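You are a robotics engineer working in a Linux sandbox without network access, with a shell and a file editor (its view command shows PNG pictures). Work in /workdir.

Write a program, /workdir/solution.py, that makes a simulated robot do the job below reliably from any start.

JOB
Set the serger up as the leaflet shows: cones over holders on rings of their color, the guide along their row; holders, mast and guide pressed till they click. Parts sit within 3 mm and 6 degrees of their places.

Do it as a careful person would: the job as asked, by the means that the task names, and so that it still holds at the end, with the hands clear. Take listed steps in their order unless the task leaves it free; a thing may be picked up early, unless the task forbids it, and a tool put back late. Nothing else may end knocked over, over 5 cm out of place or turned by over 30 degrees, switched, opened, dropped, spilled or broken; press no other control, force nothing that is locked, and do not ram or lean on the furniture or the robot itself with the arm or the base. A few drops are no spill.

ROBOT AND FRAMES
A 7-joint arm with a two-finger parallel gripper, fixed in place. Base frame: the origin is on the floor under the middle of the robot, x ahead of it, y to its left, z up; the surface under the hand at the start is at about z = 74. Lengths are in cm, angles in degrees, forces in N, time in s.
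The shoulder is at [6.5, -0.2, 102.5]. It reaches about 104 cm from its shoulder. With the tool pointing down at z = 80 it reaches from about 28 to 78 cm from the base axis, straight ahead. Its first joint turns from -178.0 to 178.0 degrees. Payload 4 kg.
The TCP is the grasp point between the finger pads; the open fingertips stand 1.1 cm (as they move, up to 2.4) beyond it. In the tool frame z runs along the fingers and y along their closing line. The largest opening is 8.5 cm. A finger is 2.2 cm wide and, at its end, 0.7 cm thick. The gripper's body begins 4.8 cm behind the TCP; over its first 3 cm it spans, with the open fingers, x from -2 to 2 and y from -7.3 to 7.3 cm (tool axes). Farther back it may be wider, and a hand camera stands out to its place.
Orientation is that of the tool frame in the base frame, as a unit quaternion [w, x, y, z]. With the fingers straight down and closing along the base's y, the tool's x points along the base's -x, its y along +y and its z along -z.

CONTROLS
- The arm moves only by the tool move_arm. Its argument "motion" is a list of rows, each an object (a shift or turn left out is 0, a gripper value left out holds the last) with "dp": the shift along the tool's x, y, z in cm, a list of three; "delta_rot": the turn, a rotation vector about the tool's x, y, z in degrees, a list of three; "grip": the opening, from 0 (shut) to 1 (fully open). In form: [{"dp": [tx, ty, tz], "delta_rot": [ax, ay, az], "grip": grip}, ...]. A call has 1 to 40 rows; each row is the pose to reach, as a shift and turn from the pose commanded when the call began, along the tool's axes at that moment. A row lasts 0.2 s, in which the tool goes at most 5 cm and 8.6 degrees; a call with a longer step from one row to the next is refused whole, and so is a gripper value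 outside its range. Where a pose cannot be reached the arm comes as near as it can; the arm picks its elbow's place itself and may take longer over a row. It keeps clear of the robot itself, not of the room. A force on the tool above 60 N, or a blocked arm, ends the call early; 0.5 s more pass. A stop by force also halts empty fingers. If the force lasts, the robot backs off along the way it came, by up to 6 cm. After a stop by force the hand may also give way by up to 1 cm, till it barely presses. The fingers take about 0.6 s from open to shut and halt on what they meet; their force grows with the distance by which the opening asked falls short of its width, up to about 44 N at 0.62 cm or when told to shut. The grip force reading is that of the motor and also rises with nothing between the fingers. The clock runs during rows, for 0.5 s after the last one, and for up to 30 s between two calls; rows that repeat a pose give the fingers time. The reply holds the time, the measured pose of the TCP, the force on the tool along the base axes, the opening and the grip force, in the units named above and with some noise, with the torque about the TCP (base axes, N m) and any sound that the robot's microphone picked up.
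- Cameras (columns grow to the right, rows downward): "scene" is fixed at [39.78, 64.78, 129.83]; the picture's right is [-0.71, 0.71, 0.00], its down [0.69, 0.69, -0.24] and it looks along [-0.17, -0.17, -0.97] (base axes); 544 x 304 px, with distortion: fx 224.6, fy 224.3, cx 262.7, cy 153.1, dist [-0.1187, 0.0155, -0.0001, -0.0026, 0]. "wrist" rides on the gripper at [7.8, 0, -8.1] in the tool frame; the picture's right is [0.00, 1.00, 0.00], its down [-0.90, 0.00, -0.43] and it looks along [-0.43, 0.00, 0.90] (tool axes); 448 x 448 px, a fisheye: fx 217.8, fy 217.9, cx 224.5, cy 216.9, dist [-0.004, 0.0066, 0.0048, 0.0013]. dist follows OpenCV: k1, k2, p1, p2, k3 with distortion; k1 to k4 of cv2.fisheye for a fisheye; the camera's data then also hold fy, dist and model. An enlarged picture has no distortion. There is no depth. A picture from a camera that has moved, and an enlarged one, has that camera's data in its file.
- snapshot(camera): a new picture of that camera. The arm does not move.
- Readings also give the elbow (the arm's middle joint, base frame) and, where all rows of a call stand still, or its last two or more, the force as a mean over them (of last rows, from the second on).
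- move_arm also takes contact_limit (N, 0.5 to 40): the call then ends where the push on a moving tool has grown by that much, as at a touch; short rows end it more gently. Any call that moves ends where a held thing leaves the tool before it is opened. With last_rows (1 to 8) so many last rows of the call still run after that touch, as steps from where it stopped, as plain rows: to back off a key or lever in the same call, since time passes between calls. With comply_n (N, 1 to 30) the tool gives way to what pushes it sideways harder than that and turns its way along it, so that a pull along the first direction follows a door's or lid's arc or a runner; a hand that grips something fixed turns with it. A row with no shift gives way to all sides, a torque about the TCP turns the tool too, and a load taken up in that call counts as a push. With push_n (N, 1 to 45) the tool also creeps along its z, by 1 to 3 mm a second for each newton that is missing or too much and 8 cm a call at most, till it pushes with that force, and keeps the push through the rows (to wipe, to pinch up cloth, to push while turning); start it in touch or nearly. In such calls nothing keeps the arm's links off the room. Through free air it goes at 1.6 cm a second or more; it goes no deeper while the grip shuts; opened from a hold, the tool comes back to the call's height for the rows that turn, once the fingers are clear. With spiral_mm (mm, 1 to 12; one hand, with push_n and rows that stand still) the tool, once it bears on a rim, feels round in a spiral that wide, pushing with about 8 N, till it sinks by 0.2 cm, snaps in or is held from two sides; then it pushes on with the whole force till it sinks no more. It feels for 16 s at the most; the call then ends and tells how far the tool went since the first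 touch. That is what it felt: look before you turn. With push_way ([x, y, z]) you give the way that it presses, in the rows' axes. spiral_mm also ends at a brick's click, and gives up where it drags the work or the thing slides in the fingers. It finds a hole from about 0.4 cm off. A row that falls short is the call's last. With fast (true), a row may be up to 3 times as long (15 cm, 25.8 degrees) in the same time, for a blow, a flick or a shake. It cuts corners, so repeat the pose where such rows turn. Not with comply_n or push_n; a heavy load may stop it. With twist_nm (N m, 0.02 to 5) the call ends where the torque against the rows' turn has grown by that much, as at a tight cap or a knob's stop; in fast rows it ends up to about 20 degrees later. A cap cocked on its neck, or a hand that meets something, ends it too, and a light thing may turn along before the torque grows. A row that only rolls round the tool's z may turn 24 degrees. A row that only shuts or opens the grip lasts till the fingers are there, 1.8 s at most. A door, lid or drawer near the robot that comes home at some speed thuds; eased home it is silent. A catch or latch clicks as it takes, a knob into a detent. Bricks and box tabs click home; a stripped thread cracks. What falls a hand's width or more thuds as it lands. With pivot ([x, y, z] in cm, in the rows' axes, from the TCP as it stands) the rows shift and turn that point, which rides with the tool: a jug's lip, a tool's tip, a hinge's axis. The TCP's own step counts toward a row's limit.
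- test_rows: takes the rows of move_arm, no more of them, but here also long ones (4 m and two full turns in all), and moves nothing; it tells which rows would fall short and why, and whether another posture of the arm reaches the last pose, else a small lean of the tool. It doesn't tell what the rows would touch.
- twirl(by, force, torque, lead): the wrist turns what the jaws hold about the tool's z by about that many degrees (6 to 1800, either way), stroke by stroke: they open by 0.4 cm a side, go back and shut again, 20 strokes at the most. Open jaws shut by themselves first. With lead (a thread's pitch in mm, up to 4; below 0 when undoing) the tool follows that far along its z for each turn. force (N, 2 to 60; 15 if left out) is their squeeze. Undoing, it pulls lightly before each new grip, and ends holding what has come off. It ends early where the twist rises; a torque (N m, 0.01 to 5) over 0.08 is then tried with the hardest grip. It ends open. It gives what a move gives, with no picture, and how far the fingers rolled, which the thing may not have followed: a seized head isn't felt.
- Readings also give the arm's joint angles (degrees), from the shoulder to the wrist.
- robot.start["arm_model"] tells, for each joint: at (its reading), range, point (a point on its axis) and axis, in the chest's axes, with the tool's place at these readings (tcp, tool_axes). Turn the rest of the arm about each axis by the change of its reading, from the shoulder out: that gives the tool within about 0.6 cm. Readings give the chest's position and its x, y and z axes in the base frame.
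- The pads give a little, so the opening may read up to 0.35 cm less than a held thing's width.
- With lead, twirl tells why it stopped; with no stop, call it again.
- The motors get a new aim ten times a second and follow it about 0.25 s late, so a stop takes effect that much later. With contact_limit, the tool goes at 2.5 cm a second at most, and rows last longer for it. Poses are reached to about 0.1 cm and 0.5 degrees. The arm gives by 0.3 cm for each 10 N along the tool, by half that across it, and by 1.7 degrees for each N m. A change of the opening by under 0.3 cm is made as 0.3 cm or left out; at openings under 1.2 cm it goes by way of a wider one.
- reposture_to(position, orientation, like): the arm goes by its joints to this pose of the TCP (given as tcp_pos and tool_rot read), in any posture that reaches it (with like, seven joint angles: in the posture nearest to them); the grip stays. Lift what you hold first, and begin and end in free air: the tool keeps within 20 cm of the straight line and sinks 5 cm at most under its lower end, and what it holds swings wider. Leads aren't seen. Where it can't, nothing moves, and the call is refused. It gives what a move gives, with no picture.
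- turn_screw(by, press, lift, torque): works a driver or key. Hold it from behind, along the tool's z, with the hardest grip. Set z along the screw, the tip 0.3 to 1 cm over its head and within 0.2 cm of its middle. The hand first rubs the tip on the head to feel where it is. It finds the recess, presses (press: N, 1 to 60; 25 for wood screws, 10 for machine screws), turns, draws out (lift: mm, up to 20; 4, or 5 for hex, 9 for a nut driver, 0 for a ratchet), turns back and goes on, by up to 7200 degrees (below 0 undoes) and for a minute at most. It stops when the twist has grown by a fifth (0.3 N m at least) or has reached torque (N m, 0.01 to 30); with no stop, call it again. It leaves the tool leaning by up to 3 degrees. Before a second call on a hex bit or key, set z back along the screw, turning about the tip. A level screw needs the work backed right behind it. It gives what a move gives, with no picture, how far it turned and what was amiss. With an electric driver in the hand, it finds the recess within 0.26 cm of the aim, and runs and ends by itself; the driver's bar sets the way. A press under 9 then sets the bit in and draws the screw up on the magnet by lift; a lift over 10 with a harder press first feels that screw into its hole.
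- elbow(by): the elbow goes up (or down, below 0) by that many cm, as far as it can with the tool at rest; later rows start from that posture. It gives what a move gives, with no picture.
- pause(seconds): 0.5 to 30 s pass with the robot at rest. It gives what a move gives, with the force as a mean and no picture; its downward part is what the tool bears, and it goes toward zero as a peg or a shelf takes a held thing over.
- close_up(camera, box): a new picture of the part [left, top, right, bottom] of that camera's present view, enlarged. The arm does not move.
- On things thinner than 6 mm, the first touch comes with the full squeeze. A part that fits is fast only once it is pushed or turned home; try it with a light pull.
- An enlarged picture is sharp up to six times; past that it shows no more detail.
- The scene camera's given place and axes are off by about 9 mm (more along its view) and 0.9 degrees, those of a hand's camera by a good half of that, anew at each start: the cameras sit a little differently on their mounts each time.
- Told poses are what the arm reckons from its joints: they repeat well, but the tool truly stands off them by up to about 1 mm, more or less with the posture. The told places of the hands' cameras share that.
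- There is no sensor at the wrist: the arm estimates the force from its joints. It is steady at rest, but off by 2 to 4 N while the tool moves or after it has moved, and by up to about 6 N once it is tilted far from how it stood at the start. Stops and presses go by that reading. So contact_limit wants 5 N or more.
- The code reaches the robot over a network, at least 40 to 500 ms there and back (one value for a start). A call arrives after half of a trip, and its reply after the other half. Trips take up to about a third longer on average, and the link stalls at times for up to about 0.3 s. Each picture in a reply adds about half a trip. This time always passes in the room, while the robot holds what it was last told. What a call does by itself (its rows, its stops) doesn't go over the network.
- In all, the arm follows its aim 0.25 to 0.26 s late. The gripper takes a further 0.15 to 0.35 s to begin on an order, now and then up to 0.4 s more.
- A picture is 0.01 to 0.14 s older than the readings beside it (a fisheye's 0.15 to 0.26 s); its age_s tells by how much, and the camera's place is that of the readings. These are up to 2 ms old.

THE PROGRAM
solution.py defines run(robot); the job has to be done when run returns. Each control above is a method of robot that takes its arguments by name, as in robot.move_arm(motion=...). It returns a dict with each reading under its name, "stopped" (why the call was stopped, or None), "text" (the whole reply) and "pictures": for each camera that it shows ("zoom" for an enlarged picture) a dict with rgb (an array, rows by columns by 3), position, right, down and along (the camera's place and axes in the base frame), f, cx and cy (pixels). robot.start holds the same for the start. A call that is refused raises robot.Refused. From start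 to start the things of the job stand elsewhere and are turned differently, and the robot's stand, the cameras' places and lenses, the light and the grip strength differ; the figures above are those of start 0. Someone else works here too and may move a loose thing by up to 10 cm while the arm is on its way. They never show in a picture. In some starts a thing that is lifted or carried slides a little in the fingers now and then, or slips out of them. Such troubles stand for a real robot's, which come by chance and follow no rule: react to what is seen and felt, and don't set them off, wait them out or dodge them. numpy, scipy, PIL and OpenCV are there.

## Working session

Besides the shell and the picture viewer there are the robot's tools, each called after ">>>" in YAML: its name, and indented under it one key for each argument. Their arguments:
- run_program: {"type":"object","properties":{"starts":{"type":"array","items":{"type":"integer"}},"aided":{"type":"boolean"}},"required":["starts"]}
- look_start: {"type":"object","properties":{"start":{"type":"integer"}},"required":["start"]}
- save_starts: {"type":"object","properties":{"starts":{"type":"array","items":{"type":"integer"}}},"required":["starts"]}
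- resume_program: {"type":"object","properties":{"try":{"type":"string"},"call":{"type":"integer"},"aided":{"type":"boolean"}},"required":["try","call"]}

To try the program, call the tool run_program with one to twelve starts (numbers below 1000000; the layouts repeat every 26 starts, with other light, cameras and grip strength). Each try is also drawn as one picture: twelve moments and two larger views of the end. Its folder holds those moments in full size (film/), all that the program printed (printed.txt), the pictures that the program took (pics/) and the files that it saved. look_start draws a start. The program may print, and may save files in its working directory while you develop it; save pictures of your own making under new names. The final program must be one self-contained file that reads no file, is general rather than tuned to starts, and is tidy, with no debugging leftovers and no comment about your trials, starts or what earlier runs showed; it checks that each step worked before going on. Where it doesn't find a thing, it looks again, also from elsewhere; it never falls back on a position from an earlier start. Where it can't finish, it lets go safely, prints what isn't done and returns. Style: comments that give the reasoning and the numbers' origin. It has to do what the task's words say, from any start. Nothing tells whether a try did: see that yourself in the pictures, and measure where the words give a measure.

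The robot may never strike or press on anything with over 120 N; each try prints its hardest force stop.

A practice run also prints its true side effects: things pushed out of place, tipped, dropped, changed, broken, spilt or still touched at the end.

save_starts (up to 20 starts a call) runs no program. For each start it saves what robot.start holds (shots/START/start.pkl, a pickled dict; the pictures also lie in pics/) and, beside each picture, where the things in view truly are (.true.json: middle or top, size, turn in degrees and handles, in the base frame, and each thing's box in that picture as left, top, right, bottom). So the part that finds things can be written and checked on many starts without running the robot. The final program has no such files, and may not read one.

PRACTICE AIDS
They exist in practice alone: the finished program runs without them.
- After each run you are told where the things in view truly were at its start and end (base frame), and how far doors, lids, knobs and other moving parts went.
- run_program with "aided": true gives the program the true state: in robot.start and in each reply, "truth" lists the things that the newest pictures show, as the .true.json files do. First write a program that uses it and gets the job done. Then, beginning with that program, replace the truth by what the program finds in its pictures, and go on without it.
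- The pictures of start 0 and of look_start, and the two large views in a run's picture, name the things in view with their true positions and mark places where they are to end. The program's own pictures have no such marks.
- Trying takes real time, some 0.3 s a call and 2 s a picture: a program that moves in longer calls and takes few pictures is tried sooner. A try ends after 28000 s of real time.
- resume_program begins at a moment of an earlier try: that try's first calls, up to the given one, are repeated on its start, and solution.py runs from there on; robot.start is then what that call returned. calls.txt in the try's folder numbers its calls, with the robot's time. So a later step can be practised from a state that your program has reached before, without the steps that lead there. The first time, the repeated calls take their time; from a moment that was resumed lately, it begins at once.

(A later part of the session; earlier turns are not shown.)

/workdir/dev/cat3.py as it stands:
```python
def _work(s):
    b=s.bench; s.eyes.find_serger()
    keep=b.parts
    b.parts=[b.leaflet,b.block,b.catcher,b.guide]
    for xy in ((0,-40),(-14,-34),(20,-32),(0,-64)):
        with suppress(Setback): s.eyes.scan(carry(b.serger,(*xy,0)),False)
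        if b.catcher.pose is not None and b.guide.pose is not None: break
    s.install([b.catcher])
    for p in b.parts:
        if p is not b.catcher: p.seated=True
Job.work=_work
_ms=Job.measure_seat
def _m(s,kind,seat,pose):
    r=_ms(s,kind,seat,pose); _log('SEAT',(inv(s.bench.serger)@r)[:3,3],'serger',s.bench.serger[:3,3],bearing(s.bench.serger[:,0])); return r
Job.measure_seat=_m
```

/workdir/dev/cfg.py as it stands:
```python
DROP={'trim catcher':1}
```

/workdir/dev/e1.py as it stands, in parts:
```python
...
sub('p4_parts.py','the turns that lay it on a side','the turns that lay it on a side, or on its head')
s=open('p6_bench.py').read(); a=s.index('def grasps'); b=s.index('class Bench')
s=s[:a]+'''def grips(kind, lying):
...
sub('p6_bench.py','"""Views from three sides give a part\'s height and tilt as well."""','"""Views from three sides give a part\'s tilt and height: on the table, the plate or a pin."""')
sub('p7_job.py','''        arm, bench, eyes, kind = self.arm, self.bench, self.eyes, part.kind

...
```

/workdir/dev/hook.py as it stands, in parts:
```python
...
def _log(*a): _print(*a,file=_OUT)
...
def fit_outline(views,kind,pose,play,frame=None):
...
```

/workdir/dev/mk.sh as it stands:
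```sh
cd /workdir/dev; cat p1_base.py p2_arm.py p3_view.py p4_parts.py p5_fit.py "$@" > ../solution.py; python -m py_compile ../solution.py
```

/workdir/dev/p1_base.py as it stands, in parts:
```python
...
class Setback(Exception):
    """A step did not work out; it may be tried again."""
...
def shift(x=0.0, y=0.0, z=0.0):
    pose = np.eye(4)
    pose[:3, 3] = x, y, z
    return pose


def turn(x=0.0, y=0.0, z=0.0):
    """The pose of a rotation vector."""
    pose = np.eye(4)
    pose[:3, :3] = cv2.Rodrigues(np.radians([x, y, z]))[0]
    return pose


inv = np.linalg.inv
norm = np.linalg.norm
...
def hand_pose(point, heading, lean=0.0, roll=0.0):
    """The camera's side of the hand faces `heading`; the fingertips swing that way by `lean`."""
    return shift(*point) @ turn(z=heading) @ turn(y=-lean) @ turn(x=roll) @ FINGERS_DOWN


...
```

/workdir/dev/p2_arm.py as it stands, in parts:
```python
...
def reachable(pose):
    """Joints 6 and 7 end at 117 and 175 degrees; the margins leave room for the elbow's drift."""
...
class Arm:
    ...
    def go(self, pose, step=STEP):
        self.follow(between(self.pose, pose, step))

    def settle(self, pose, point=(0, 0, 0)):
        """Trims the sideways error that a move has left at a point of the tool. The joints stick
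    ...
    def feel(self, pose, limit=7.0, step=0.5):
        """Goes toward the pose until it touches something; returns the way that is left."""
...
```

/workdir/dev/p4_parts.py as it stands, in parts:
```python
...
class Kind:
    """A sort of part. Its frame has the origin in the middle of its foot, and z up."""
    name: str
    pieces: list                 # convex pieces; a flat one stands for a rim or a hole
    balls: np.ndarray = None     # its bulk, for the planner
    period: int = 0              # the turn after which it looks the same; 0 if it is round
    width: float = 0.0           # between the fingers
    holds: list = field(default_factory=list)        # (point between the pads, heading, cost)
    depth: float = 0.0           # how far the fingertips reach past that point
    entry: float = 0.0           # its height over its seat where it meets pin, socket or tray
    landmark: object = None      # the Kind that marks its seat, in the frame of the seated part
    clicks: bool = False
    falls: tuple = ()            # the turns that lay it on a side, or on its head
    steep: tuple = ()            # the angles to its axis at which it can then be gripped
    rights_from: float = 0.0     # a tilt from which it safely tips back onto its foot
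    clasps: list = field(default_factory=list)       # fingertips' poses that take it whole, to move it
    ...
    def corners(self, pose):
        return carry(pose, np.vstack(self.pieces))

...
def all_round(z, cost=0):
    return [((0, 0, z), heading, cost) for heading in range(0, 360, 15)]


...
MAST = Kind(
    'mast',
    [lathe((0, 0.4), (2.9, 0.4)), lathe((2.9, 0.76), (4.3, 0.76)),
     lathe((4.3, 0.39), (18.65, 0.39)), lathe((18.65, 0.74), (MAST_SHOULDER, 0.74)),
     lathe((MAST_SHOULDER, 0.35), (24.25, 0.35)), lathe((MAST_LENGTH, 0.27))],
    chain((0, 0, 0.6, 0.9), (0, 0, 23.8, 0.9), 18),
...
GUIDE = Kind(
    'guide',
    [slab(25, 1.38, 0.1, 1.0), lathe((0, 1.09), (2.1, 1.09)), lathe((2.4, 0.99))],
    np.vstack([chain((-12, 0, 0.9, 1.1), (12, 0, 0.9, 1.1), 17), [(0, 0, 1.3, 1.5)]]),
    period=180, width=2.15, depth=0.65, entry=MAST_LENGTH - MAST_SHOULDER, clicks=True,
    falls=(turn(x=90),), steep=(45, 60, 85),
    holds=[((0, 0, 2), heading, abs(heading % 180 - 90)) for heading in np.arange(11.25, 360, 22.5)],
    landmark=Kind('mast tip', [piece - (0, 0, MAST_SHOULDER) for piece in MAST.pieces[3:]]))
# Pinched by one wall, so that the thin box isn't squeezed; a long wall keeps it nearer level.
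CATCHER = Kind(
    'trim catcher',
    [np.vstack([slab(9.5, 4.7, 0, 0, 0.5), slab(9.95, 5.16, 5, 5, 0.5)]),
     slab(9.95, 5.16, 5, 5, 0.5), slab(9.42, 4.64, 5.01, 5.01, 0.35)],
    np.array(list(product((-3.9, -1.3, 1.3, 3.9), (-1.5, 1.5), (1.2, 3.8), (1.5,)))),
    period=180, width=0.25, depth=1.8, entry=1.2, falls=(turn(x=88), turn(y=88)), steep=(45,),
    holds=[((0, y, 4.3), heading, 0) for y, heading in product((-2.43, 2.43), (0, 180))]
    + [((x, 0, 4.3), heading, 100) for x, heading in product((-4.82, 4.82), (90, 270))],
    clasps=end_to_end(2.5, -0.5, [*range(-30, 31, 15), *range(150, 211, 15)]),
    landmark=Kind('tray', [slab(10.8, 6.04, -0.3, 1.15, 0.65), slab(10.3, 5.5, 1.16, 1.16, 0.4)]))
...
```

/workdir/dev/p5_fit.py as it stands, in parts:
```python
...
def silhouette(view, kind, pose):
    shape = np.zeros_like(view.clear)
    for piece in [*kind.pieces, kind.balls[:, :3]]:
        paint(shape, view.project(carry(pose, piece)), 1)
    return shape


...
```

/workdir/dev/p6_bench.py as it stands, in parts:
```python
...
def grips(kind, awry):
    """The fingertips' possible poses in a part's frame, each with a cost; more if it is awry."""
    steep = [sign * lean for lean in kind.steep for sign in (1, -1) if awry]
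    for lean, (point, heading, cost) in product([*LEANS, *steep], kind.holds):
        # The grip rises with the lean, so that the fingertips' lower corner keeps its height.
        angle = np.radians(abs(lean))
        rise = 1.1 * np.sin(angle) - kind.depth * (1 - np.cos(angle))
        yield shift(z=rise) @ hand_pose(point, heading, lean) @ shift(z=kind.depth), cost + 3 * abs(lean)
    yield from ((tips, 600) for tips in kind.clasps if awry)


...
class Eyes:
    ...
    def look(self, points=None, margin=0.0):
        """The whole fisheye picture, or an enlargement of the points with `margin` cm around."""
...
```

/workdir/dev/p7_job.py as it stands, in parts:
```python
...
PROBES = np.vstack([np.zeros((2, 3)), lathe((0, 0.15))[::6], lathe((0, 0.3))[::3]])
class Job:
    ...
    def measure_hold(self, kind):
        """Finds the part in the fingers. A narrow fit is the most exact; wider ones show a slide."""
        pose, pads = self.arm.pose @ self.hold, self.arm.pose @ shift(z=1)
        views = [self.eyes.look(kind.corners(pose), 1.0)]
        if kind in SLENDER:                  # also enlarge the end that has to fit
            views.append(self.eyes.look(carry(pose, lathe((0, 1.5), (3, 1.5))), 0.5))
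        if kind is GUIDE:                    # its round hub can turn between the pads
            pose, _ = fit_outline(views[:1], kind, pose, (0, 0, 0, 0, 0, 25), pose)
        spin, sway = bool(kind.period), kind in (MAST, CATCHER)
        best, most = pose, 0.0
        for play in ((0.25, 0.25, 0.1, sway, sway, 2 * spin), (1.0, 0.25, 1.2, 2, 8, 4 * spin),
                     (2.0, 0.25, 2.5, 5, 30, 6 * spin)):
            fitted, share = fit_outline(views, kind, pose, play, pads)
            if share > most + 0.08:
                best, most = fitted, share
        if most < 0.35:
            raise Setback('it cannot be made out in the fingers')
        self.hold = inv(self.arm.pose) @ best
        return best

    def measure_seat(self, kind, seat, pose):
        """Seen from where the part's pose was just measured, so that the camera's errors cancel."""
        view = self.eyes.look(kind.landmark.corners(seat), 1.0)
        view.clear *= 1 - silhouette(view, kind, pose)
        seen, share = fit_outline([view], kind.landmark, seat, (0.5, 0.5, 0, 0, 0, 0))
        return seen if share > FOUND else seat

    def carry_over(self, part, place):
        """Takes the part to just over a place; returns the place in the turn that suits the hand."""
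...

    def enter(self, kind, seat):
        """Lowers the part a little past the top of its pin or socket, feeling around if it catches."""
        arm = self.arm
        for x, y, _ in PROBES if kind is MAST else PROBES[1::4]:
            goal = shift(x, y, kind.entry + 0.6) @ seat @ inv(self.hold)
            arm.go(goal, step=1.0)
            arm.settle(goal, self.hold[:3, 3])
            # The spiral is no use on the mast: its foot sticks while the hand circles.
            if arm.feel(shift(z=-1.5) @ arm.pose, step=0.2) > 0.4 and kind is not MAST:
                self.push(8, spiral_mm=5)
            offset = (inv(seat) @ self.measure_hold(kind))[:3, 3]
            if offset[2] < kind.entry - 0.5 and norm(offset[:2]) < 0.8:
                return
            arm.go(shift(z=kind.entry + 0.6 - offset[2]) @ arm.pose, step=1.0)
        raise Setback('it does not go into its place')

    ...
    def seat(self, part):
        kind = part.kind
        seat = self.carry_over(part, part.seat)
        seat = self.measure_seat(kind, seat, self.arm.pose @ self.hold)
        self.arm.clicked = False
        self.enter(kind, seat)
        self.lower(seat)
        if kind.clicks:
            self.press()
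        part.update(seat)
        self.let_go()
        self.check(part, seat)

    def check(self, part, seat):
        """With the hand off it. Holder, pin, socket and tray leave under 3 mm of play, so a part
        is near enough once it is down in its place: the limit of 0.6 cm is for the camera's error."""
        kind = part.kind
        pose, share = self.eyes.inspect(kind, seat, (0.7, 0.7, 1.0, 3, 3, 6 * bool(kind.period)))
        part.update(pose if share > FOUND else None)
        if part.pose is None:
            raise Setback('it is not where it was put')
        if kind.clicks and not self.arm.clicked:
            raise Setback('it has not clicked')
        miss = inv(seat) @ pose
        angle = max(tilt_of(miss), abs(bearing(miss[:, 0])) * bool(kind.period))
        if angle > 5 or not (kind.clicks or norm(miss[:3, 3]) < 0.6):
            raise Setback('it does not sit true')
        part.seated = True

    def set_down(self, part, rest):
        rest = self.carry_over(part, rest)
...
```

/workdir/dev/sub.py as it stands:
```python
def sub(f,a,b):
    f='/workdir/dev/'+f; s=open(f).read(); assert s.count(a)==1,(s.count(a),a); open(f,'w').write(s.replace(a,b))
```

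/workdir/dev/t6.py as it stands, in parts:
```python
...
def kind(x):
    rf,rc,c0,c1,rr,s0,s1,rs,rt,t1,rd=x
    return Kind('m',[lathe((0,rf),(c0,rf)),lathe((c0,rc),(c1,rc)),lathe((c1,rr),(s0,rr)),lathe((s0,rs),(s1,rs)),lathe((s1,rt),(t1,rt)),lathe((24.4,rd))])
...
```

View /tmp/a.png

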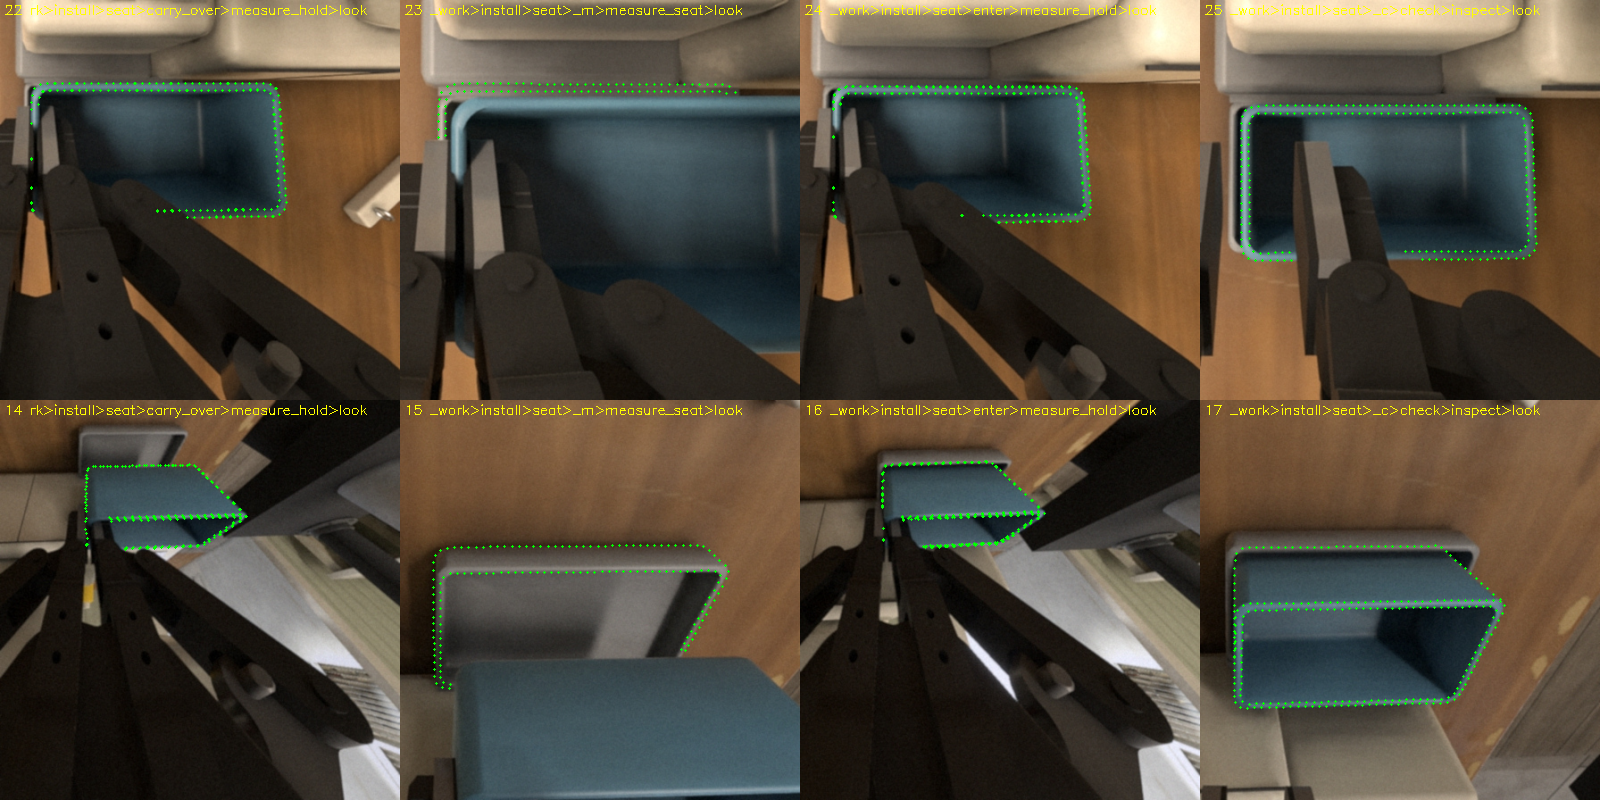

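```bash
cd /workdir/dev && python - <<'E'
import sys
sys.path.insert(0,'/workdir/dev')
from sub import sub
sub('p4_parts.py',"# (point between the pads, heading, cost)","# (place between the pads, which close along y; cost)")
sub('p4_parts.py',"return [((0, 0, z), heading, cost) for heading in range(0, 360, 15)]","return [(shift(z=z) @ turn(z=heading), cost) for heading in range(0, 360, 15)]")
sub('p4_parts.py',"    holds=[((0, 0, 2), heading, abs(heading % 180 - 90)) for heading in np.arange(11.25, 360, 22.5)],",
"    holds=[(shift(z=2) @ turn(z=flat), abs(flat % 180 - 90)) for flat in np.arange(11.25, 360, 22.5)],")
sub('p4_parts.py',"""    holds=[((0, y, 4.3), heading, 0) for y, heading in product((-2.43, 2.43), (0, 180))]
    + [((x, 0, 4.3), heading, 100) for x, heading in product((-4.82, 4.82), (90, 270))],
""","""    holds=[(turn(z=wall + twin) @ shift(0, y, 4.3) @ turn(x=-2.5) @ turn(z=heading), cost)
           for wall, y, cost in ((0, 2.43, 0), (90, 4.82, 100))
           for twin, heading in product((0, 180), repeat=2)],
""")
sub('p4_parts.py',"# Pinched by one wall, so that the thin box isn't squeezed; a long wall keeps it nearer level.\n",
"# Pinched by one wall, so that the thin box isn't squeezed; a long wall keeps it nearer level.\n# The walls flare by 2.5 degrees, and the pads are set to match.\n")
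sub('p6_bench.py',"for lean, (point, heading, cost) in product","for lean, (place, cost) in product")
sub('p6_bench.py',"        yield shift(z=rise) @ hand_pose(point, heading, lean) @ shift(z=kind.depth), cost + 3 * abs(lean)",
"        yield place @ hand_pose((0, 0, rise), 0, lean) @ shift(z=kind.depth), cost + 3 * abs(lean)")
sub('p7_job.py',"""        spin, sway = bool(kind.period), kind in (MAST, CATCHER)
        best, most = pose, 0.0
        for play in ((0.25, 0.25, 0.1, sway, sway, 2 * spin), (1.0, 0.25, 1.2, 2, 8, 4 * spin),
                     (2.0, 0.25, 2.5, 5, 30, 6 * spin)):
            fitted, share = fit_outline(views, kind, pose, play, pads)
""","""        sway = kind in (MAST, CATCHER)
        free = (1, 1, 1, kind is not CATCHER, 1, kind is GUIDE)      # a wall lies flat on the pads
        best, most = pose, 0.0
        for play in ((0.25, 0.25, 0.1, sway, sway, 2), (1, 0.25, 1.2, 2, 8, 4), (2, 0.25, 2.5, 5, 30, 6)):
            fitted, share = fit_outline(views, kind, pose, np.multiply(play, free), pads)
""")
sub('p7_job.py','''    def measure_seat(self, kind, seat, pose):
        """Seen from where the part's pose was just measured, so that the camera's errors cancel."""
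        view = self.eyes.look(kind.landmark.corners(seat), 1.0)
        view.clear *= 1 - silhouette(view, kind, pose)
''','''    def measure_seat(self, kind, seat):
        """Seen from where the part's pose was just measured, so that the camera's errors cancel."""
        drawn_back = self.arm.pose @ shift(z=-7)
        if kind is CATCHER and reachable(drawn_back):        # from close by it hides its tray
            self.arm.go(drawn_back, step=2.0)
        view = self.eyes.look(kind.landmark.corners(seat), 1.0)
        view.clear *= 1 - silhouette(view, kind, self.arm.pose @ self.hold)
''')
sub('p7_job.py','''    def enter(self, kind, seat):
        """Lowers the part a little past the top of its pin or socket, feeling around if it catches."""
        arm = self.arm
        for x, y, _ in PROBES if kind is MAST else PROBES[1::4]:
            goal = shift(x, y, kind.entry + 0.6) @ seat @ inv(self.hold)
            arm.go(goal, step=1.0)
            arm.settle(goal, self.hold[:3, 3])
''','''    def line_up(self, pose):
        """Brings the held part exactly to that pose."""
        goal = pose @ inv(self.hold)
        self.arm.go(goal, step=1.0)
        self.arm.settle(goal, self.hold[:3, 3])

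    def enter(self, kind, seat):
        """Lowers the part a little past the top of its pin or socket, feeling around if it catches."""
        arm = self.arm
        for x, y, _ in PROBES if kind is MAST else PROBES[1::4]:
            self.line_up(shift(x, y, kind.entry + 0.6) @ seat)
''')
sub('p7_job.py','''        seat = self.carry_over(part, part.seat)
        seat = self.measure_seat(kind, seat, self.arm.pose @ self.hold)
        self.arm.clicked = False
        self.enter(kind, seat)
''','''        seat = self.measure_seat(kind, self.carry_over(part, part.seat))
        self.arm.clicked = False
        self.enter(kind, seat)
        if kind is CATCHER:                  # the tray has 3 mm of play, so it doesn't centre it
            self.line_up(shift(z=0.4) @ seat)
''')
sub('p7_job.py','''        """With the hand off it. Holder, pin, socket and tray leave under 3 mm of play, so a part
        is near enough once it is down in its place: the limit of 0.6 cm is for the camera's error."""''',
'''        """With the hand off it. Holder, pin and socket leave under 3 mm of play, so a part is
        near enough once it is down on them: the limit of 0.6 cm is for the camera's error."""''')
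sub('p7_job.py','''        if angle > 5 or not (kind.clicks or norm(miss[:3, 3]) < 0.6):
            raise Setback('it does not sit true')
''','''        if angle > 5 or not (kind.clicks or norm(miss[:3, 3]) < 0.6):
            raise Setback('it does not sit true')
        if kind is CATCHER and norm(miss[:2, 3]) > 0.25:
            raise Setback('it is off the middle of its tray')
''')
E
sed -i 's/def _m(s,kind,seat,pose):/def _m(s,kind,seat):/; s/_ms(s,kind,seat,pose)/_ms(s,kind,seat)/' cat3.py
sh mk.sh p6_bench.py p7_job.py hook.py cat3.py
```

```text
(no output)
```

>>> run_program:
  starts: [118,123,125,127,122,116]
  aided: true

```text
start 118: the program ran to its end; ended at 114 s after 63 calls; force stops 0; side effects: none; picture: runs/054_start118/film.png
truly, at the start (base frame, cm): serger cone middle [38.9, -13.6, 79.6], turned -35.0 degrees; serger cone middle [82.2, 11.6, 79.6], turned 23.0 degrees; serger cone middle [65.5, 3.6, 79.6], turned 146.0 degrees; serger cone middle [73.6, -2.9, 79.6], turned -97.0 degrees; trim catcher middle [32.3, -62.9, 76.5], turned 11.0 degrees; cone holder middle [56.8, -5.7, 76.0], turned 167.0 degrees; cone holder middle [56.6, -17.8, 76.0], turned 158.0 degrees; cone holder middle [92.2, -7.7, 76.0], turned 70.0 degrees; cone holder middle [70.1, -27.6, 76.0], turned 30.0 degrees; thread mast middle [76.4, -16.8, 87.0], turned -137.0 degrees
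truly, at the end (base frame, cm): serger cone middle [38.9, -13.6, 79.6], turned -35.0 degrees; serger cone middle [82.2, 11.6, 79.6], turned 23.0 degrees; serger cone middle [65.5, 3.6, 79.6], turned 146.0 degrees; serger cone middle [73.6, -2.9, 79.6], turned -97.0 degrees; trim catcher middle [30.1, -38.3, 77.5], turned 134.0 degrees; cone holder middle [56.8, -5.7, 76.0], turned 167.0 degrees; cone holder middle [56.6, -17.8, 76.0], turned 158.0 degrees; cone holder middle [92.2, -7.7, 76.0], turned 70.0 degrees; cone holder middle [70.1, -27.6, 76.0], turned 30.0 degrees; thread mast middle [76.4, -16.8, 87.0], turned -137.0 degrees; thread guide middle [50.8, -57.6, 75.2], turned 173.0 degrees
The serger is set up.

start 123: the program ran to its end; ended at 80 s after 48 calls; force stops 0; side effects: none; picture: runs/054_start123/film.png
truly, at the start (base frame, cm): serger cone middle [74.6, -14.3, 79.6], turned -88.0 degrees; serger cone middle [49.7, -3.0, 79.6], turned -118.0 degrees; serger cone middle [62.7, 2.6, 79.6], turned -99.0 degrees; serger cone middle [74.1, 11.2, 79.6], turned -16.0 degrees; trim catcher middle [20.2, -50.0, 76.5], turned 172.0 degrees; cone holder middle [62.2, 15.2, 76.0], turned 41.0 degrees; cone holder middle [55.3, 9.9, 76.0], turned -74.0 degrees; cone holder middle [72.5, -1.0, 76.0], turned -119.0 degrees; cone holder middle [62.3, -11.4, 76.0], turned 79.0 degrees; thread mast middle [82.8, -6.2, 87.0], turned -123.0 degrees; thread guide middle [45.8, -47.3, 75.2], turned -46.0 degrees
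truly, at the end (base frame, cm): serger cone middle [74.6, -14.3, 79.6], turned -88.0 degrees; serger cone middle [49.7, -3.0, 79.6], turned -118.0 degrees; serger cone middle [62.7, 2.6, 79.6], turned -99.0 degrees; serger cone middle [74.1, 11.2, 79.6], turned -16.0 degrees; trim catcher middle [30.1, -31.1, 77.5], turned 135.0 degrees; cone holder middle [62.2, 15.2, 76.0], turned 41.0 degrees; cone holder middle [55.3, 9.9, 76.0], turned -74.0 degrees; cone holder middle [72.5, -1.0, 76.0], turned -119.0 degrees; cone holder middle [62.3, -11.4, 76.0], turned 79.0 degrees; thread mast middle [82.8, -6.2, 87.0], turned -123.0 degrees; thread guide middle [45.8, -47.3, 75.2], turned -46.0 degrees
The serger is set up.

start 125: the program ran to its end; ended at 90 s after 47 calls; force stops 0; side effects: none; picture: runs/054_start125/film.png
truly, at the start (base frame, cm): serger cone middle [63.6, -17.9, 79.6], turned -150.0 degrees; serger cone middle [54.4, 4.7, 79.6], turned 9.0 degrees; serger cone middle [41.2, -14.5, 79.6], turned 44.0 degrees; serger cone middle [72.4, -12.1, 79.6], turned -76.0 degrees; trim catcher middle [6.4, -66.1, 76.5], turned 109.0 degrees; cone holder middle [56.7, -45.1, 76.0], turned 151.0 degrees; cone holder middle [27.5, -20.4, 76.0], turned -121.0 degrees; cone holder middle [42.6, -24.7, 76.0], turned -150.0 degrees; cone holder middle [57.3, -28.0, 76.0], turned -135.0 degrees; thread mast middle [69.2, -27.4, 87.0], turned -127.0 degrees; thread guide middle [12.1, -55.9, 75.2], turned 140.0 degrees
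truly, at the end (base frame, cm): serger cone middle [63.6, -17.9, 79.6], turned -150.0 degrees; serger cone middle [54.4, 4.7, 79.6], turned 9.0 degrees; serger cone middle [41.2, -14.5, 79.6], turned 44.0 degrees; serger cone middle [72.4, -12.1, 79.6], turned -76.0 degrees; trim catcher middle [15.9, -45.3, 77.5], turned 135.0 degrees; cone holder middle [56.7, -45.1, 76.0], turned 151.0 degrees; cone holder middle [27.5, -20.4, 76.0], turned -121.0 degrees; cone holder middle [42.6, -24.7, 76.0], turned -150.0 degrees; cone holder middle [57.3, -28.0, 76.0], turned -135.0 degrees; thread mast middle [69.2, -27.4, 87.0], turned -127.0 degrees; thread guide middle [12.1, -55.9, 75.2], turned 140.0 degrees
The serger is set up.

start 127: the program ran to its end; ended at 91 s after 47 calls; force stops 0; side effects: none; picture: runs/054_start127/film.png
truly, at the start (base frame, cm): serger cone middle [35.8, 40.2, 79.6], turned -111.0 degrees; serger cone middle [50.0, 33.5, 79.6], turned -125.0 degrees; serger cone middle [38.4, 9.8, 79.6], turned 15.0 degrees; serger cone middle [48.1, 19.5, 79.6], turned 166.0 degrees; trim catcher middle [54.4, -51.8, 76.5], turned 147.0 degrees; cone holder middle [47.3, 8.4, 76.0], turned -180.0 degrees; cone holder middle [69.6, -1.4, 76.0], turned 29.0 degrees; cone holder middle [54.5, 4.5, 76.0], turned -74.0 degrees; cone holder middle [58.9, 14.3, 76.0], turned 90.0 degrees; thread mast middle [69.3, 15.1, 87.0], turned -105.0 degrees; thread guide middle [43.3, -48.5, 75.2], turned 91.0 degrees
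truly, at the end (base frame, cm): serger cone middle [35.8, 40.2, 79.6], turned -111.0 degrees; serger cone middle [50.0, 33.5, 79.6], turned -125.0 degrees; serger cone middle [38.4, 9.8, 79.6], turned 15.0 degrees; serger cone middle [48.1, 19.5, 79.6], turned 166.0 degrees; trim catcher middle [43.3, -30.8, 77.5], turned 180.0 degrees; cone holder middle [47.3, 8.4, 76.0], turned -180.0 degrees; cone holder middle [69.6, -1.4, 76.0], turned 29.0 degrees; cone holder middle [54.5, 4.5, 76.0], turned -74.0 degrees; cone holder middle [58.9, 14.3, 76.0], turned 90.0 degrees; thread mast middle [69.3, 15.1, 87.0], turned -105.0 degrees; thread guide middle [43.3, -48.5, 75.2], turned 91.0 degrees
The serger is set up.

start 122: the program ran to its end; ended at 108 s after 55 calls; force stops 0; side effects: none; picture: runs/054_start122/film.png
truly, at the start (base frame, cm): serger cone middle [17.5, 62.3, 79.6], turned -42.0 degrees; serger cone middle [-3.7, 65.9, 79.6], turned -119.0 degrees; serger cone middle [17.3, 43.1, 79.6], turned 80.0 degrees; serger cone middle [7.9, 74.4, 79.6], turned 156.0 degrees; trim catcher middle [64.3, -2.1, 76.5], turned 155.0 degrees; cone holder middle [6.3, 48.3, 76.0], turned 144.0 degrees; cone holder middle [23.8, 51.1, 76.0], turned 93.0 degrees; cone holder middle [17.2, 28.9, 76.0], turned 50.0 degrees; cone holder middle [36.0, 55.8, 76.0], turned 96.0 degrees; thread mast middle [23.6, 73.6, 87.0], turned -46.0 degrees
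truly, at the end (base frame, cm): serger cone middle [17.5, 62.3, 79.6], turned -42.0 degrees; serger cone middle [-3.7, 65.9, 79.6], turned -119.0 degrees; serger cone middle [17.3, 43.1, 79.6], turned 80.0 degrees; serger cone middle [7.9, 74.4, 79.6], turned 156.0 degrees; trim catcher middle [45.3, 16.2, 77.5], turned 45.0 degrees; cone holder middle [6.3, 48.3, 76.0], turned 144.0 degrees; cone holder middle [23.8, 51.1, 76.0], turned 93.0 degrees; cone holder middle [17.2, 28.9, 76.0], turned 50.0 degrees; cone holder middle [36.0, 55.8, 76.0], turned 96.0 degrees; thread mast middle [23.6, 73.6, 87.0], turned -46.0 degrees; thread guide middle [57.5, 19.1, 75.2], turned -132.0 degrees
The serger is set up.

start 116: the program ran to its end; ended at 87 s after 53 calls; force stops 0; side effects: none; picture: runs/054_start116/film.png
truly, at the start (base frame, cm): serger cone middle [51.8, 43.1, 79.6], turned -104.0 degrees; serger cone middle [39.9, 61.1, 79.6], turned 62.0 degrees; serger cone middle [57.0, 66.8, 79.6], turned -71.0 degrees; serger cone middle [63.8, 34.9, 79.6], turned -174.0 degrees; cone holder middle [39.9, 47.9, 76.0], turned 151.0 degrees; cone holder middle [49.7, 35.1, 76.0], turned -89.0 degrees; cone holder middle [43.5, 27.1, 76.0], turned -158.0 degrees; cone holder middle [77.3, 19.8, 76.0], turned 24.0 degrees; thread mast middle [59.4, 55.2, 87.0], turned -116.0 degrees; thread guide middle [52.8, -20.3, 75.2], turned 148.0 degrees; mast block middle [59.4, 55.2, 75.7], turned -116.0 degrees
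truly, at the end (base frame, cm): serger cone middle [51.8, 43.1, 79.6], turned -104.0 degrees; serger cone middle [39.9, 61.1, 79.6], turned 62.0 degrees; serger cone middle [57.0, 66.8, 79.6], turned -71.0 degrees; serger cone middle [63.8, 34.9, 79.6], turned -174.0 degrees; trim catcher middle [48.3, -5.7, 77.5], turned 0.0 degrees; cone holder middle [39.9, 47.9, 76.0], turned 151.0 degrees; cone holder middle [49.7, 35.1, 76.0], turned -89.0 degrees; cone holder middle [43.5, 27.1, 76.0], turned -158.0 degrees; cone holder middle [77.3, 19.8, 76.0], turned 24.0 degrees; thread mast middle [59.4, 55.2, 87.0], turned -116.0 degrees; thread guide middle [52.8, -20.3, 75.2], turned 148.0 degrees
The serger is set up.
```

```bash
cd /workdir && sed -n '/seat>carry_over/,$p' runs/054_start122/log.txt | grep -v " pic " | sed 's/_work>install>//' | cut -c1-200; for s in 116 118 123 125 127; do echo "== $s"; grep -E "SEAT|miss|fit tray|TOUCH|push" runs/054_start$s/log.txt | sed 's/_work>install>//'| cut -c1-170; done
```

```text
  #39 84s seat>carry_over p[47.27, 11.09, 90.92] a[-23.9, -19.8, 1.9] F[1.2, -2.7, -1.3] w0.29 f36 j3=41  
  #40 87s seat>carry_over p[41.85, 12.41, 84.8] a[-44.5, -20.1, 2.5] F[1.7, -0.5, 0.4] w0.29 f36 j3=43  
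     fit trim catcher 0.65 at [ -7.98 -26.71   5.72] tilt 0.4 moved [ 0.   -0.05 -0.08] [-0.  0. -0.] truth off [0.01 0.08 0.02] tilt 0
     fit trim catcher 0.73 at [ -8.01 -26.79   5.79] tilt 0.5 moved [ 0.05 -0.02 -0.17] [-0.   0.7 -0. ] truth off [0.02 0.03 0.09] tilt 0
     fit trim catcher 0.74 at [ -8.02 -26.79   5.79] tilt 0.6 moved [ 0.06 -0.02 -0.17] [-0.   0.9 -0. ] truth off [0.01 0.02 0.09] tilt 0
  #42 89s seat>_m>measure_seat>go p[43.35, 10.45, 91.46] a[-44.5, -20.1, 2.5] F[0.8, -0.2, -1.8] w0.29 f36 j3=47  
     fit tray 0.81 at [ -7.87 -26.69   1.  ] tilt 0.0 moved [0.09 0.1  0.  ] [ 0.  0. -0.] 
SEAT [ -7.87 -26.69   1.  ] serger [31.98 40.54 74.  ] 44.948296170561726
  #44 93s seat>enter>line_up>go p[41.93, 12.62, 81.75] a[-44.5, -20.1, 2.4] F[0.5, -1.7, -0.3] w0.29 f36 j3=42  
  #45 94s seat>enter>line_up>settle p[41.94, 12.61, 81.76] a[-44.5, -20.1, 2.4] F[0.7, -1.8, -0.2] w0.29 f35 j3=42  
  #46 95s seat>enter>line_up>settle p[41.94, 12.61, 81.76] a[-44.5, -20.1, 2.4] F[0.6, -1.7, -0.2] w0.29 f36 j3=42  
  #47 97s seat>enter>line_up>settle p[41.94, 12.61, 81.76] a[-44.5, -20.1, 2.4] F[0.5, -1.8, -0.2] w0.29 f35 j3=42  
  #48 98s seat>enter>line_up>settle p[41.86, 12.6, 81.76] a[-44.5, -20.1, 2.4] F[0.5, -2.3, -0.3] w0.29 f36 j3=42  
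  #49 100s seat>enter>feel p[41.87, 12.49, 80.23] a[-44.5, -20.1, 2.4] F[0.2, -1.5, 0.8] w0.29 f36 j3=41 {'contact_limit': 7.0} 
     fit trim catcher 0.72 at [ -8.   -26.72   1.18] tilt 0.4 moved [-0.    0.05  0.02] [ 0. -0. -0.] truth off [-0.01 -0.02  0.09] tilt 0
     fit trim catcher 0.74 at [ -7.99 -26.69   1.16] tilt 0.3 moved [-0.02  0.04  0.06] [ 0.  -0.1 -0. ] truth off [-0.03  0.    0.06] tilt 0
     fit trim catcher 0.71 at [ -7.99 -26.65   1.12] tilt 0.4 moved [-0.05  0.04  0.11] [-0.  -0.7 -0. ] truth off [-0.03  0.02  0.02] tilt 0
  #51 102s seat>line_up>go p[41.99, 12.61, 80.44] a[-44.6, -20.5, 2.0] F[0.3, -1.1, -0.4] w0.29 f36 j3=41  
  #52 104s seat>lower>feel p[42.01, 12.65, 80.17] a[-44.5, -20.4, 2.4] F[-0.9, -0.5, 1.3] w0.29 f36 j3=40 {'contact_limit': 7.0} {'stopped': 'stopped in row 3: TOUCH'}
  #53 106s seat>let_go>grip p[41.95, 12.64, 80.2] a[-44.7, -20.7, 1.9] F[-0.2, -0.3, 0.5] w1.6 f0 j3=40  
  #54 108s seat>let_go>go p[41.93, 12.62, 89.22] a[-44.6, -20.6, 1.9] F[1.0, -1.4, -0.6] w1.6 f0 j3=45  
     fit trim catcher 0.87 at [ -7.71 -26.62   0.99] tilt 0.0 moved [ 0.06  0.16 -0.01] [-0.   0.  -0.3] truth off [ 0.03  0.05 -0.  ] tilt 0
     miss trim catcher [ 0.16  0.07 -0.01] 0.3
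>>> The serger is set up.
cpu 11
== 116
     fit tray 0.78 at [ -8.1  -26.81   1.  ] tilt 0.0 moved [-0.1  -0.11  0.  ] [0. 0. 0.] 
SEAT [ -8.1  -26.81   1.  ] serger [56.38 21.11 74.  ] 0.10949170618737622
     miss trim catcher [-0.06  0.02 -0.04] 0.5
== 118
     fit tray 0.77 at [ -7.69 -26.74   1.  ] tilt 0.0 moved [ 0.19 -0.25  0.  ] [ 0.  0. -0.] 
SEAT [ -7.69 -26.74   1.  ] serger [ 54.57 -24.91  74.  ] -45.449844046042216
     miss trim catcher [-0.08  0.04  0.03] 1.1
== 123
     fit tray 0.78 at [ -8.09 -26.64   1.  ] tilt 0.0 moved [-0.02  0.1   0.  ] [ 0.  0. -0.] 
SEAT [ -8.09 -26.64   1.  ] serger [ 54.65 -17.9   74.  ] -44.86326226301972
  #45 77s seat>lower>feel p[26.51, -27.77, 80.18] a[-134.0, -20.1, 2.8] F[-0.4, 0.3, 1.2] w0.27 f38 j3=16 {'contact_limit': 7.0} {'stopped': 'stopped in row 3: TOUCH'}
     miss trim catcher [0.09 0.07 0.03] 0.5
== 125
     fit tray 0.82 at [ -7.89 -26.67   1.  ] tilt 0.0 moved [ 0.1  -0.06  0.  ] [0. 0. 0.] 
SEAT [ -7.89 -26.67   1.  ] serger [ 40.5  -32.09  74.  ] -44.96016098760075
     miss trim catcher [0.1  0.07 0.12] 0.3
== 127
     fit tray 0.75 at [ -7.92 -26.63   1.  ] tilt 0.0 moved [0.08 0.07 0.  ] [ 0.  0. -0.] 
SEAT [ -7.92 -26.63   1.  ] serger [51.27 -4.06 74.  ] -0.17008160907181127
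     miss trim catcher [ 0.02  0.12 -0.04] 0.5
```

```bash
cd /workdir/dev && python - <<'E'
import sys
sys.path.insert(0,'/workdir/dev')
from sub import sub
sub('p7_job.py',"        if kind is CATCHER and norm(miss[:2, 3]) > 0.25:\n","        if kind is CATCHER and norm(miss[:2, 3]) > 0.2:      # the task's 3 mm, less the camera's 1\n")
E
cat > play.py <<'E'
_low=Job.lower; _n=[0,0]
def _l(s,place):
    w=s.arm.held_width
    if w>3.5:
        d=turn(z=20+90*_n[0])[:3,0]; _n[0]+=1
        h=(s.arm.pose@s.hold)[2,3]-place[2,3]
        s.arm.feel(shift(z=-h+0.15)@s.arm.pose,step=0.3); p0=s.arm.pose
        s.arm.feel(shift(*0.6*d)@s.arm.pose,limit=6,step=0.06); _log('PLAY',s.arm.pose[:3,3]-p0[:3,3])
    if w<0.6 and not _n[1]:
        _n[1]=1; s.arm.feel(shift(*(place[:3,0]*0.25+place[:3,1]*0.12))@s.arm.pose,limit=6,step=0.06)
    _low(s,place)
Job.lower=_l
E
sh mk.sh p6_bench.py p7_job.py hook.py play.py
```

```text
(no output)
```

>>> run_program:
  starts: [116,119,127]
  aided: true

```text
start 116: the program ran to its end; ended at 715 s after 452 calls; force stops 0; side effects: none; picture: runs/055_start116/film.png
truly, at the start (base frame, cm): serger cone middle [51.8, 43.1, 79.6], turned -104.0 degrees; serger cone middle [39.9, 61.1, 79.6], turned 62.0 degrees; serger cone middle [57.0, 66.8, 79.6], turned -71.0 degrees; serger cone middle [63.8, 34.9, 79.6], turned -174.0 degrees; cone holder middle [39.9, 47.9, 76.0], turned 151.0 degrees; cone holder middle [49.7, 35.1, 76.0], turned -89.0 degrees; cone holder middle [43.5, 27.1, 76.0], turned -158.0 degrees; cone holder middle [77.3, 19.8, 76.0], turned 24.0 degrees; thread mast middle [59.4, 55.2, 87.0], turned -116.0 degrees; thread guide middle [52.8, -20.3, 75.2], turned 148.0 degrees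; mast block middle [59.4, 55.2, 75.7], turned -116.0 degrees
truly, at the end (base frame, cm): serger cone middle [44.9, 20.9, 82.8], turned -118.0 degrees; serger cone middle [52.3, 21.0, 82.8], turned 2.0 degrees; serger cone middle [60.0, 21.2, 82.8], turned -132.0 degrees; serger cone middle [67.8, 21.0, 82.8], turned -175.0 degrees; trim catcher middle [48.3, -5.7, 77.5], turned 0.0 degrees; thread mast middle [56.3, 16.3, 89.8], turned 120.0 degrees; thread guide middle [56.3, 16.3, 101.5], turned -180.0 degrees; mast block middle [59.4, 55.2, 75.7], turned -116.0 degrees
holder: things are no longer where they were
trim catcher: it is off the middle of its tray
The serger is set up.

start 119: the program ran to its end; ended at 935 s after 467 calls; force stops 0; side effects: none; picture: runs/055_start119/film.png
truly, at the start (base frame, cm): serger cone middle [46.4, 37.5, 79.6], turned -87.0 degrees; serger cone middle [38.2, 41.5, 79.6], turned -86.0 degrees; serger cone middle [36.3, 28.3, 79.6], turned -79.0 degrees; serger cone middle [51.6, 52.1, 79.6], turned 39.0 degrees; cone holder middle [70.7, 24.5, 76.0], turned 100.0 degrees; cone holder middle [47.7, 64.1, 76.0], turned 36.0 degrees; cone holder middle [70.7, 15.4, 76.0], turned -123.0 degrees; cone holder middle [47.0, 26.7, 76.0], turned -20.0 degrees; thread mast middle [59.7, 41.3, 87.0], turned -81.0 degrees; thread guide middle [68.3, -11.5, 75.2], turned -169.0 degrees; mast block middle [59.7, 41.3, 75.7], turned -81.0 degrees
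truly, at the end (base frame, cm): serger cone middle [40.0, 15.9, 82.8], turned -102.0 degrees; serger cone middle [47.4, 16.0, 82.8], turned -101.0 degrees; serger cone middle [55.0, 16.1, 82.8], turned -78.0 degrees; serger cone middle [62.9, 16.1, 82.8], turned 28.0 degrees; trim catcher middle [43.4, -10.7, 77.5], turned -180.0 degrees; thread mast middle [51.3, 11.3, 89.8], turned -30.0 degrees; thread guide middle [51.3, 11.3, 101.5], turned 0.0 degrees; mast block middle [59.7, 41.3, 75.7], turned -81.0 degrees
trim catcher: it is off the middle of its tray
The serger is set up.

start 127: the program ran to its end; ended at 773 s after 452 calls; force stops 0; side effects: none; picture: runs/055_start127/film.png
truly, at the start (base frame, cm): serger cone middle [35.8, 40.2, 79.6], turned -111.0 degrees; serger cone middle [50.0, 33.5, 79.6], turned -125.0 degrees; serger cone middle [38.4, 9.8, 79.6], turned 15.0 degrees; serger cone middle [48.1, 19.5, 79.6], turned 166.0 degrees; trim catcher middle [54.4, -51.8, 76.5], turned 147.0 degrees; cone holder middle [47.3, 8.4, 76.0], turned -180.0 degrees; cone holder middle [69.6, -1.4, 76.0], turned 29.0 degrees; cone holder middle [54.5, 4.5, 76.0], turned -74.0 degrees; cone holder middle [58.9, 14.3, 76.0], turned 90.0 degrees; thread mast middle [69.3, 15.1, 87.0], turned -105.0 degrees; thread guide middle [43.3, -48.5, 75.2], turned 91.0 degrees
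truly, at the end (base frame, cm): serger cone middle [39.8, -4.1, 82.8], turned -171.0 degrees; serger cone middle [47.5, -4.2, 82.8], turned 175.0 degrees; serger cone middle [55.1, -3.8, 82.8], turned 45.0 degrees; serger cone middle [62.9, -4.0, 82.8], turned 166.0 degrees; trim catcher middle [43.4, -30.7, 77.5], turned -180.0 degrees; thread mast middle [51.3, -8.7, 89.8], turned -30.0 degrees; thread guide middle [51.3, -8.7, 101.5], turned 0.0 degrees; mast block middle [69.3, 15.1, 75.7], turned -105.0 degrees
red cone: things are no longer where they were
trim catcher: it is off the middle of its tray
The serger is set up.
```

```bash
cd /workdir/dev && sed -n '/^def _work/,/^Job.work/p' cat.py > cat4.py && sh mk.sh p6_bench.py p7_job.py hook.py cfg.py drop.py cat4.py && tail -8 ../solution.py
```

```text
    if a==_lastmsg[0] or 'DROPPED' in str(a): _log('>>>',*a)
    else: _p1(*a)
    _lastmsg[0]=a
def _work(s):
    b=s.bench; s.eyes.find_serger(); s.eyes.search(); s.install([b.catcher])
    for p in b.parts:
        if p is not b.catcher: p.seated=True
Job.work=_work
```

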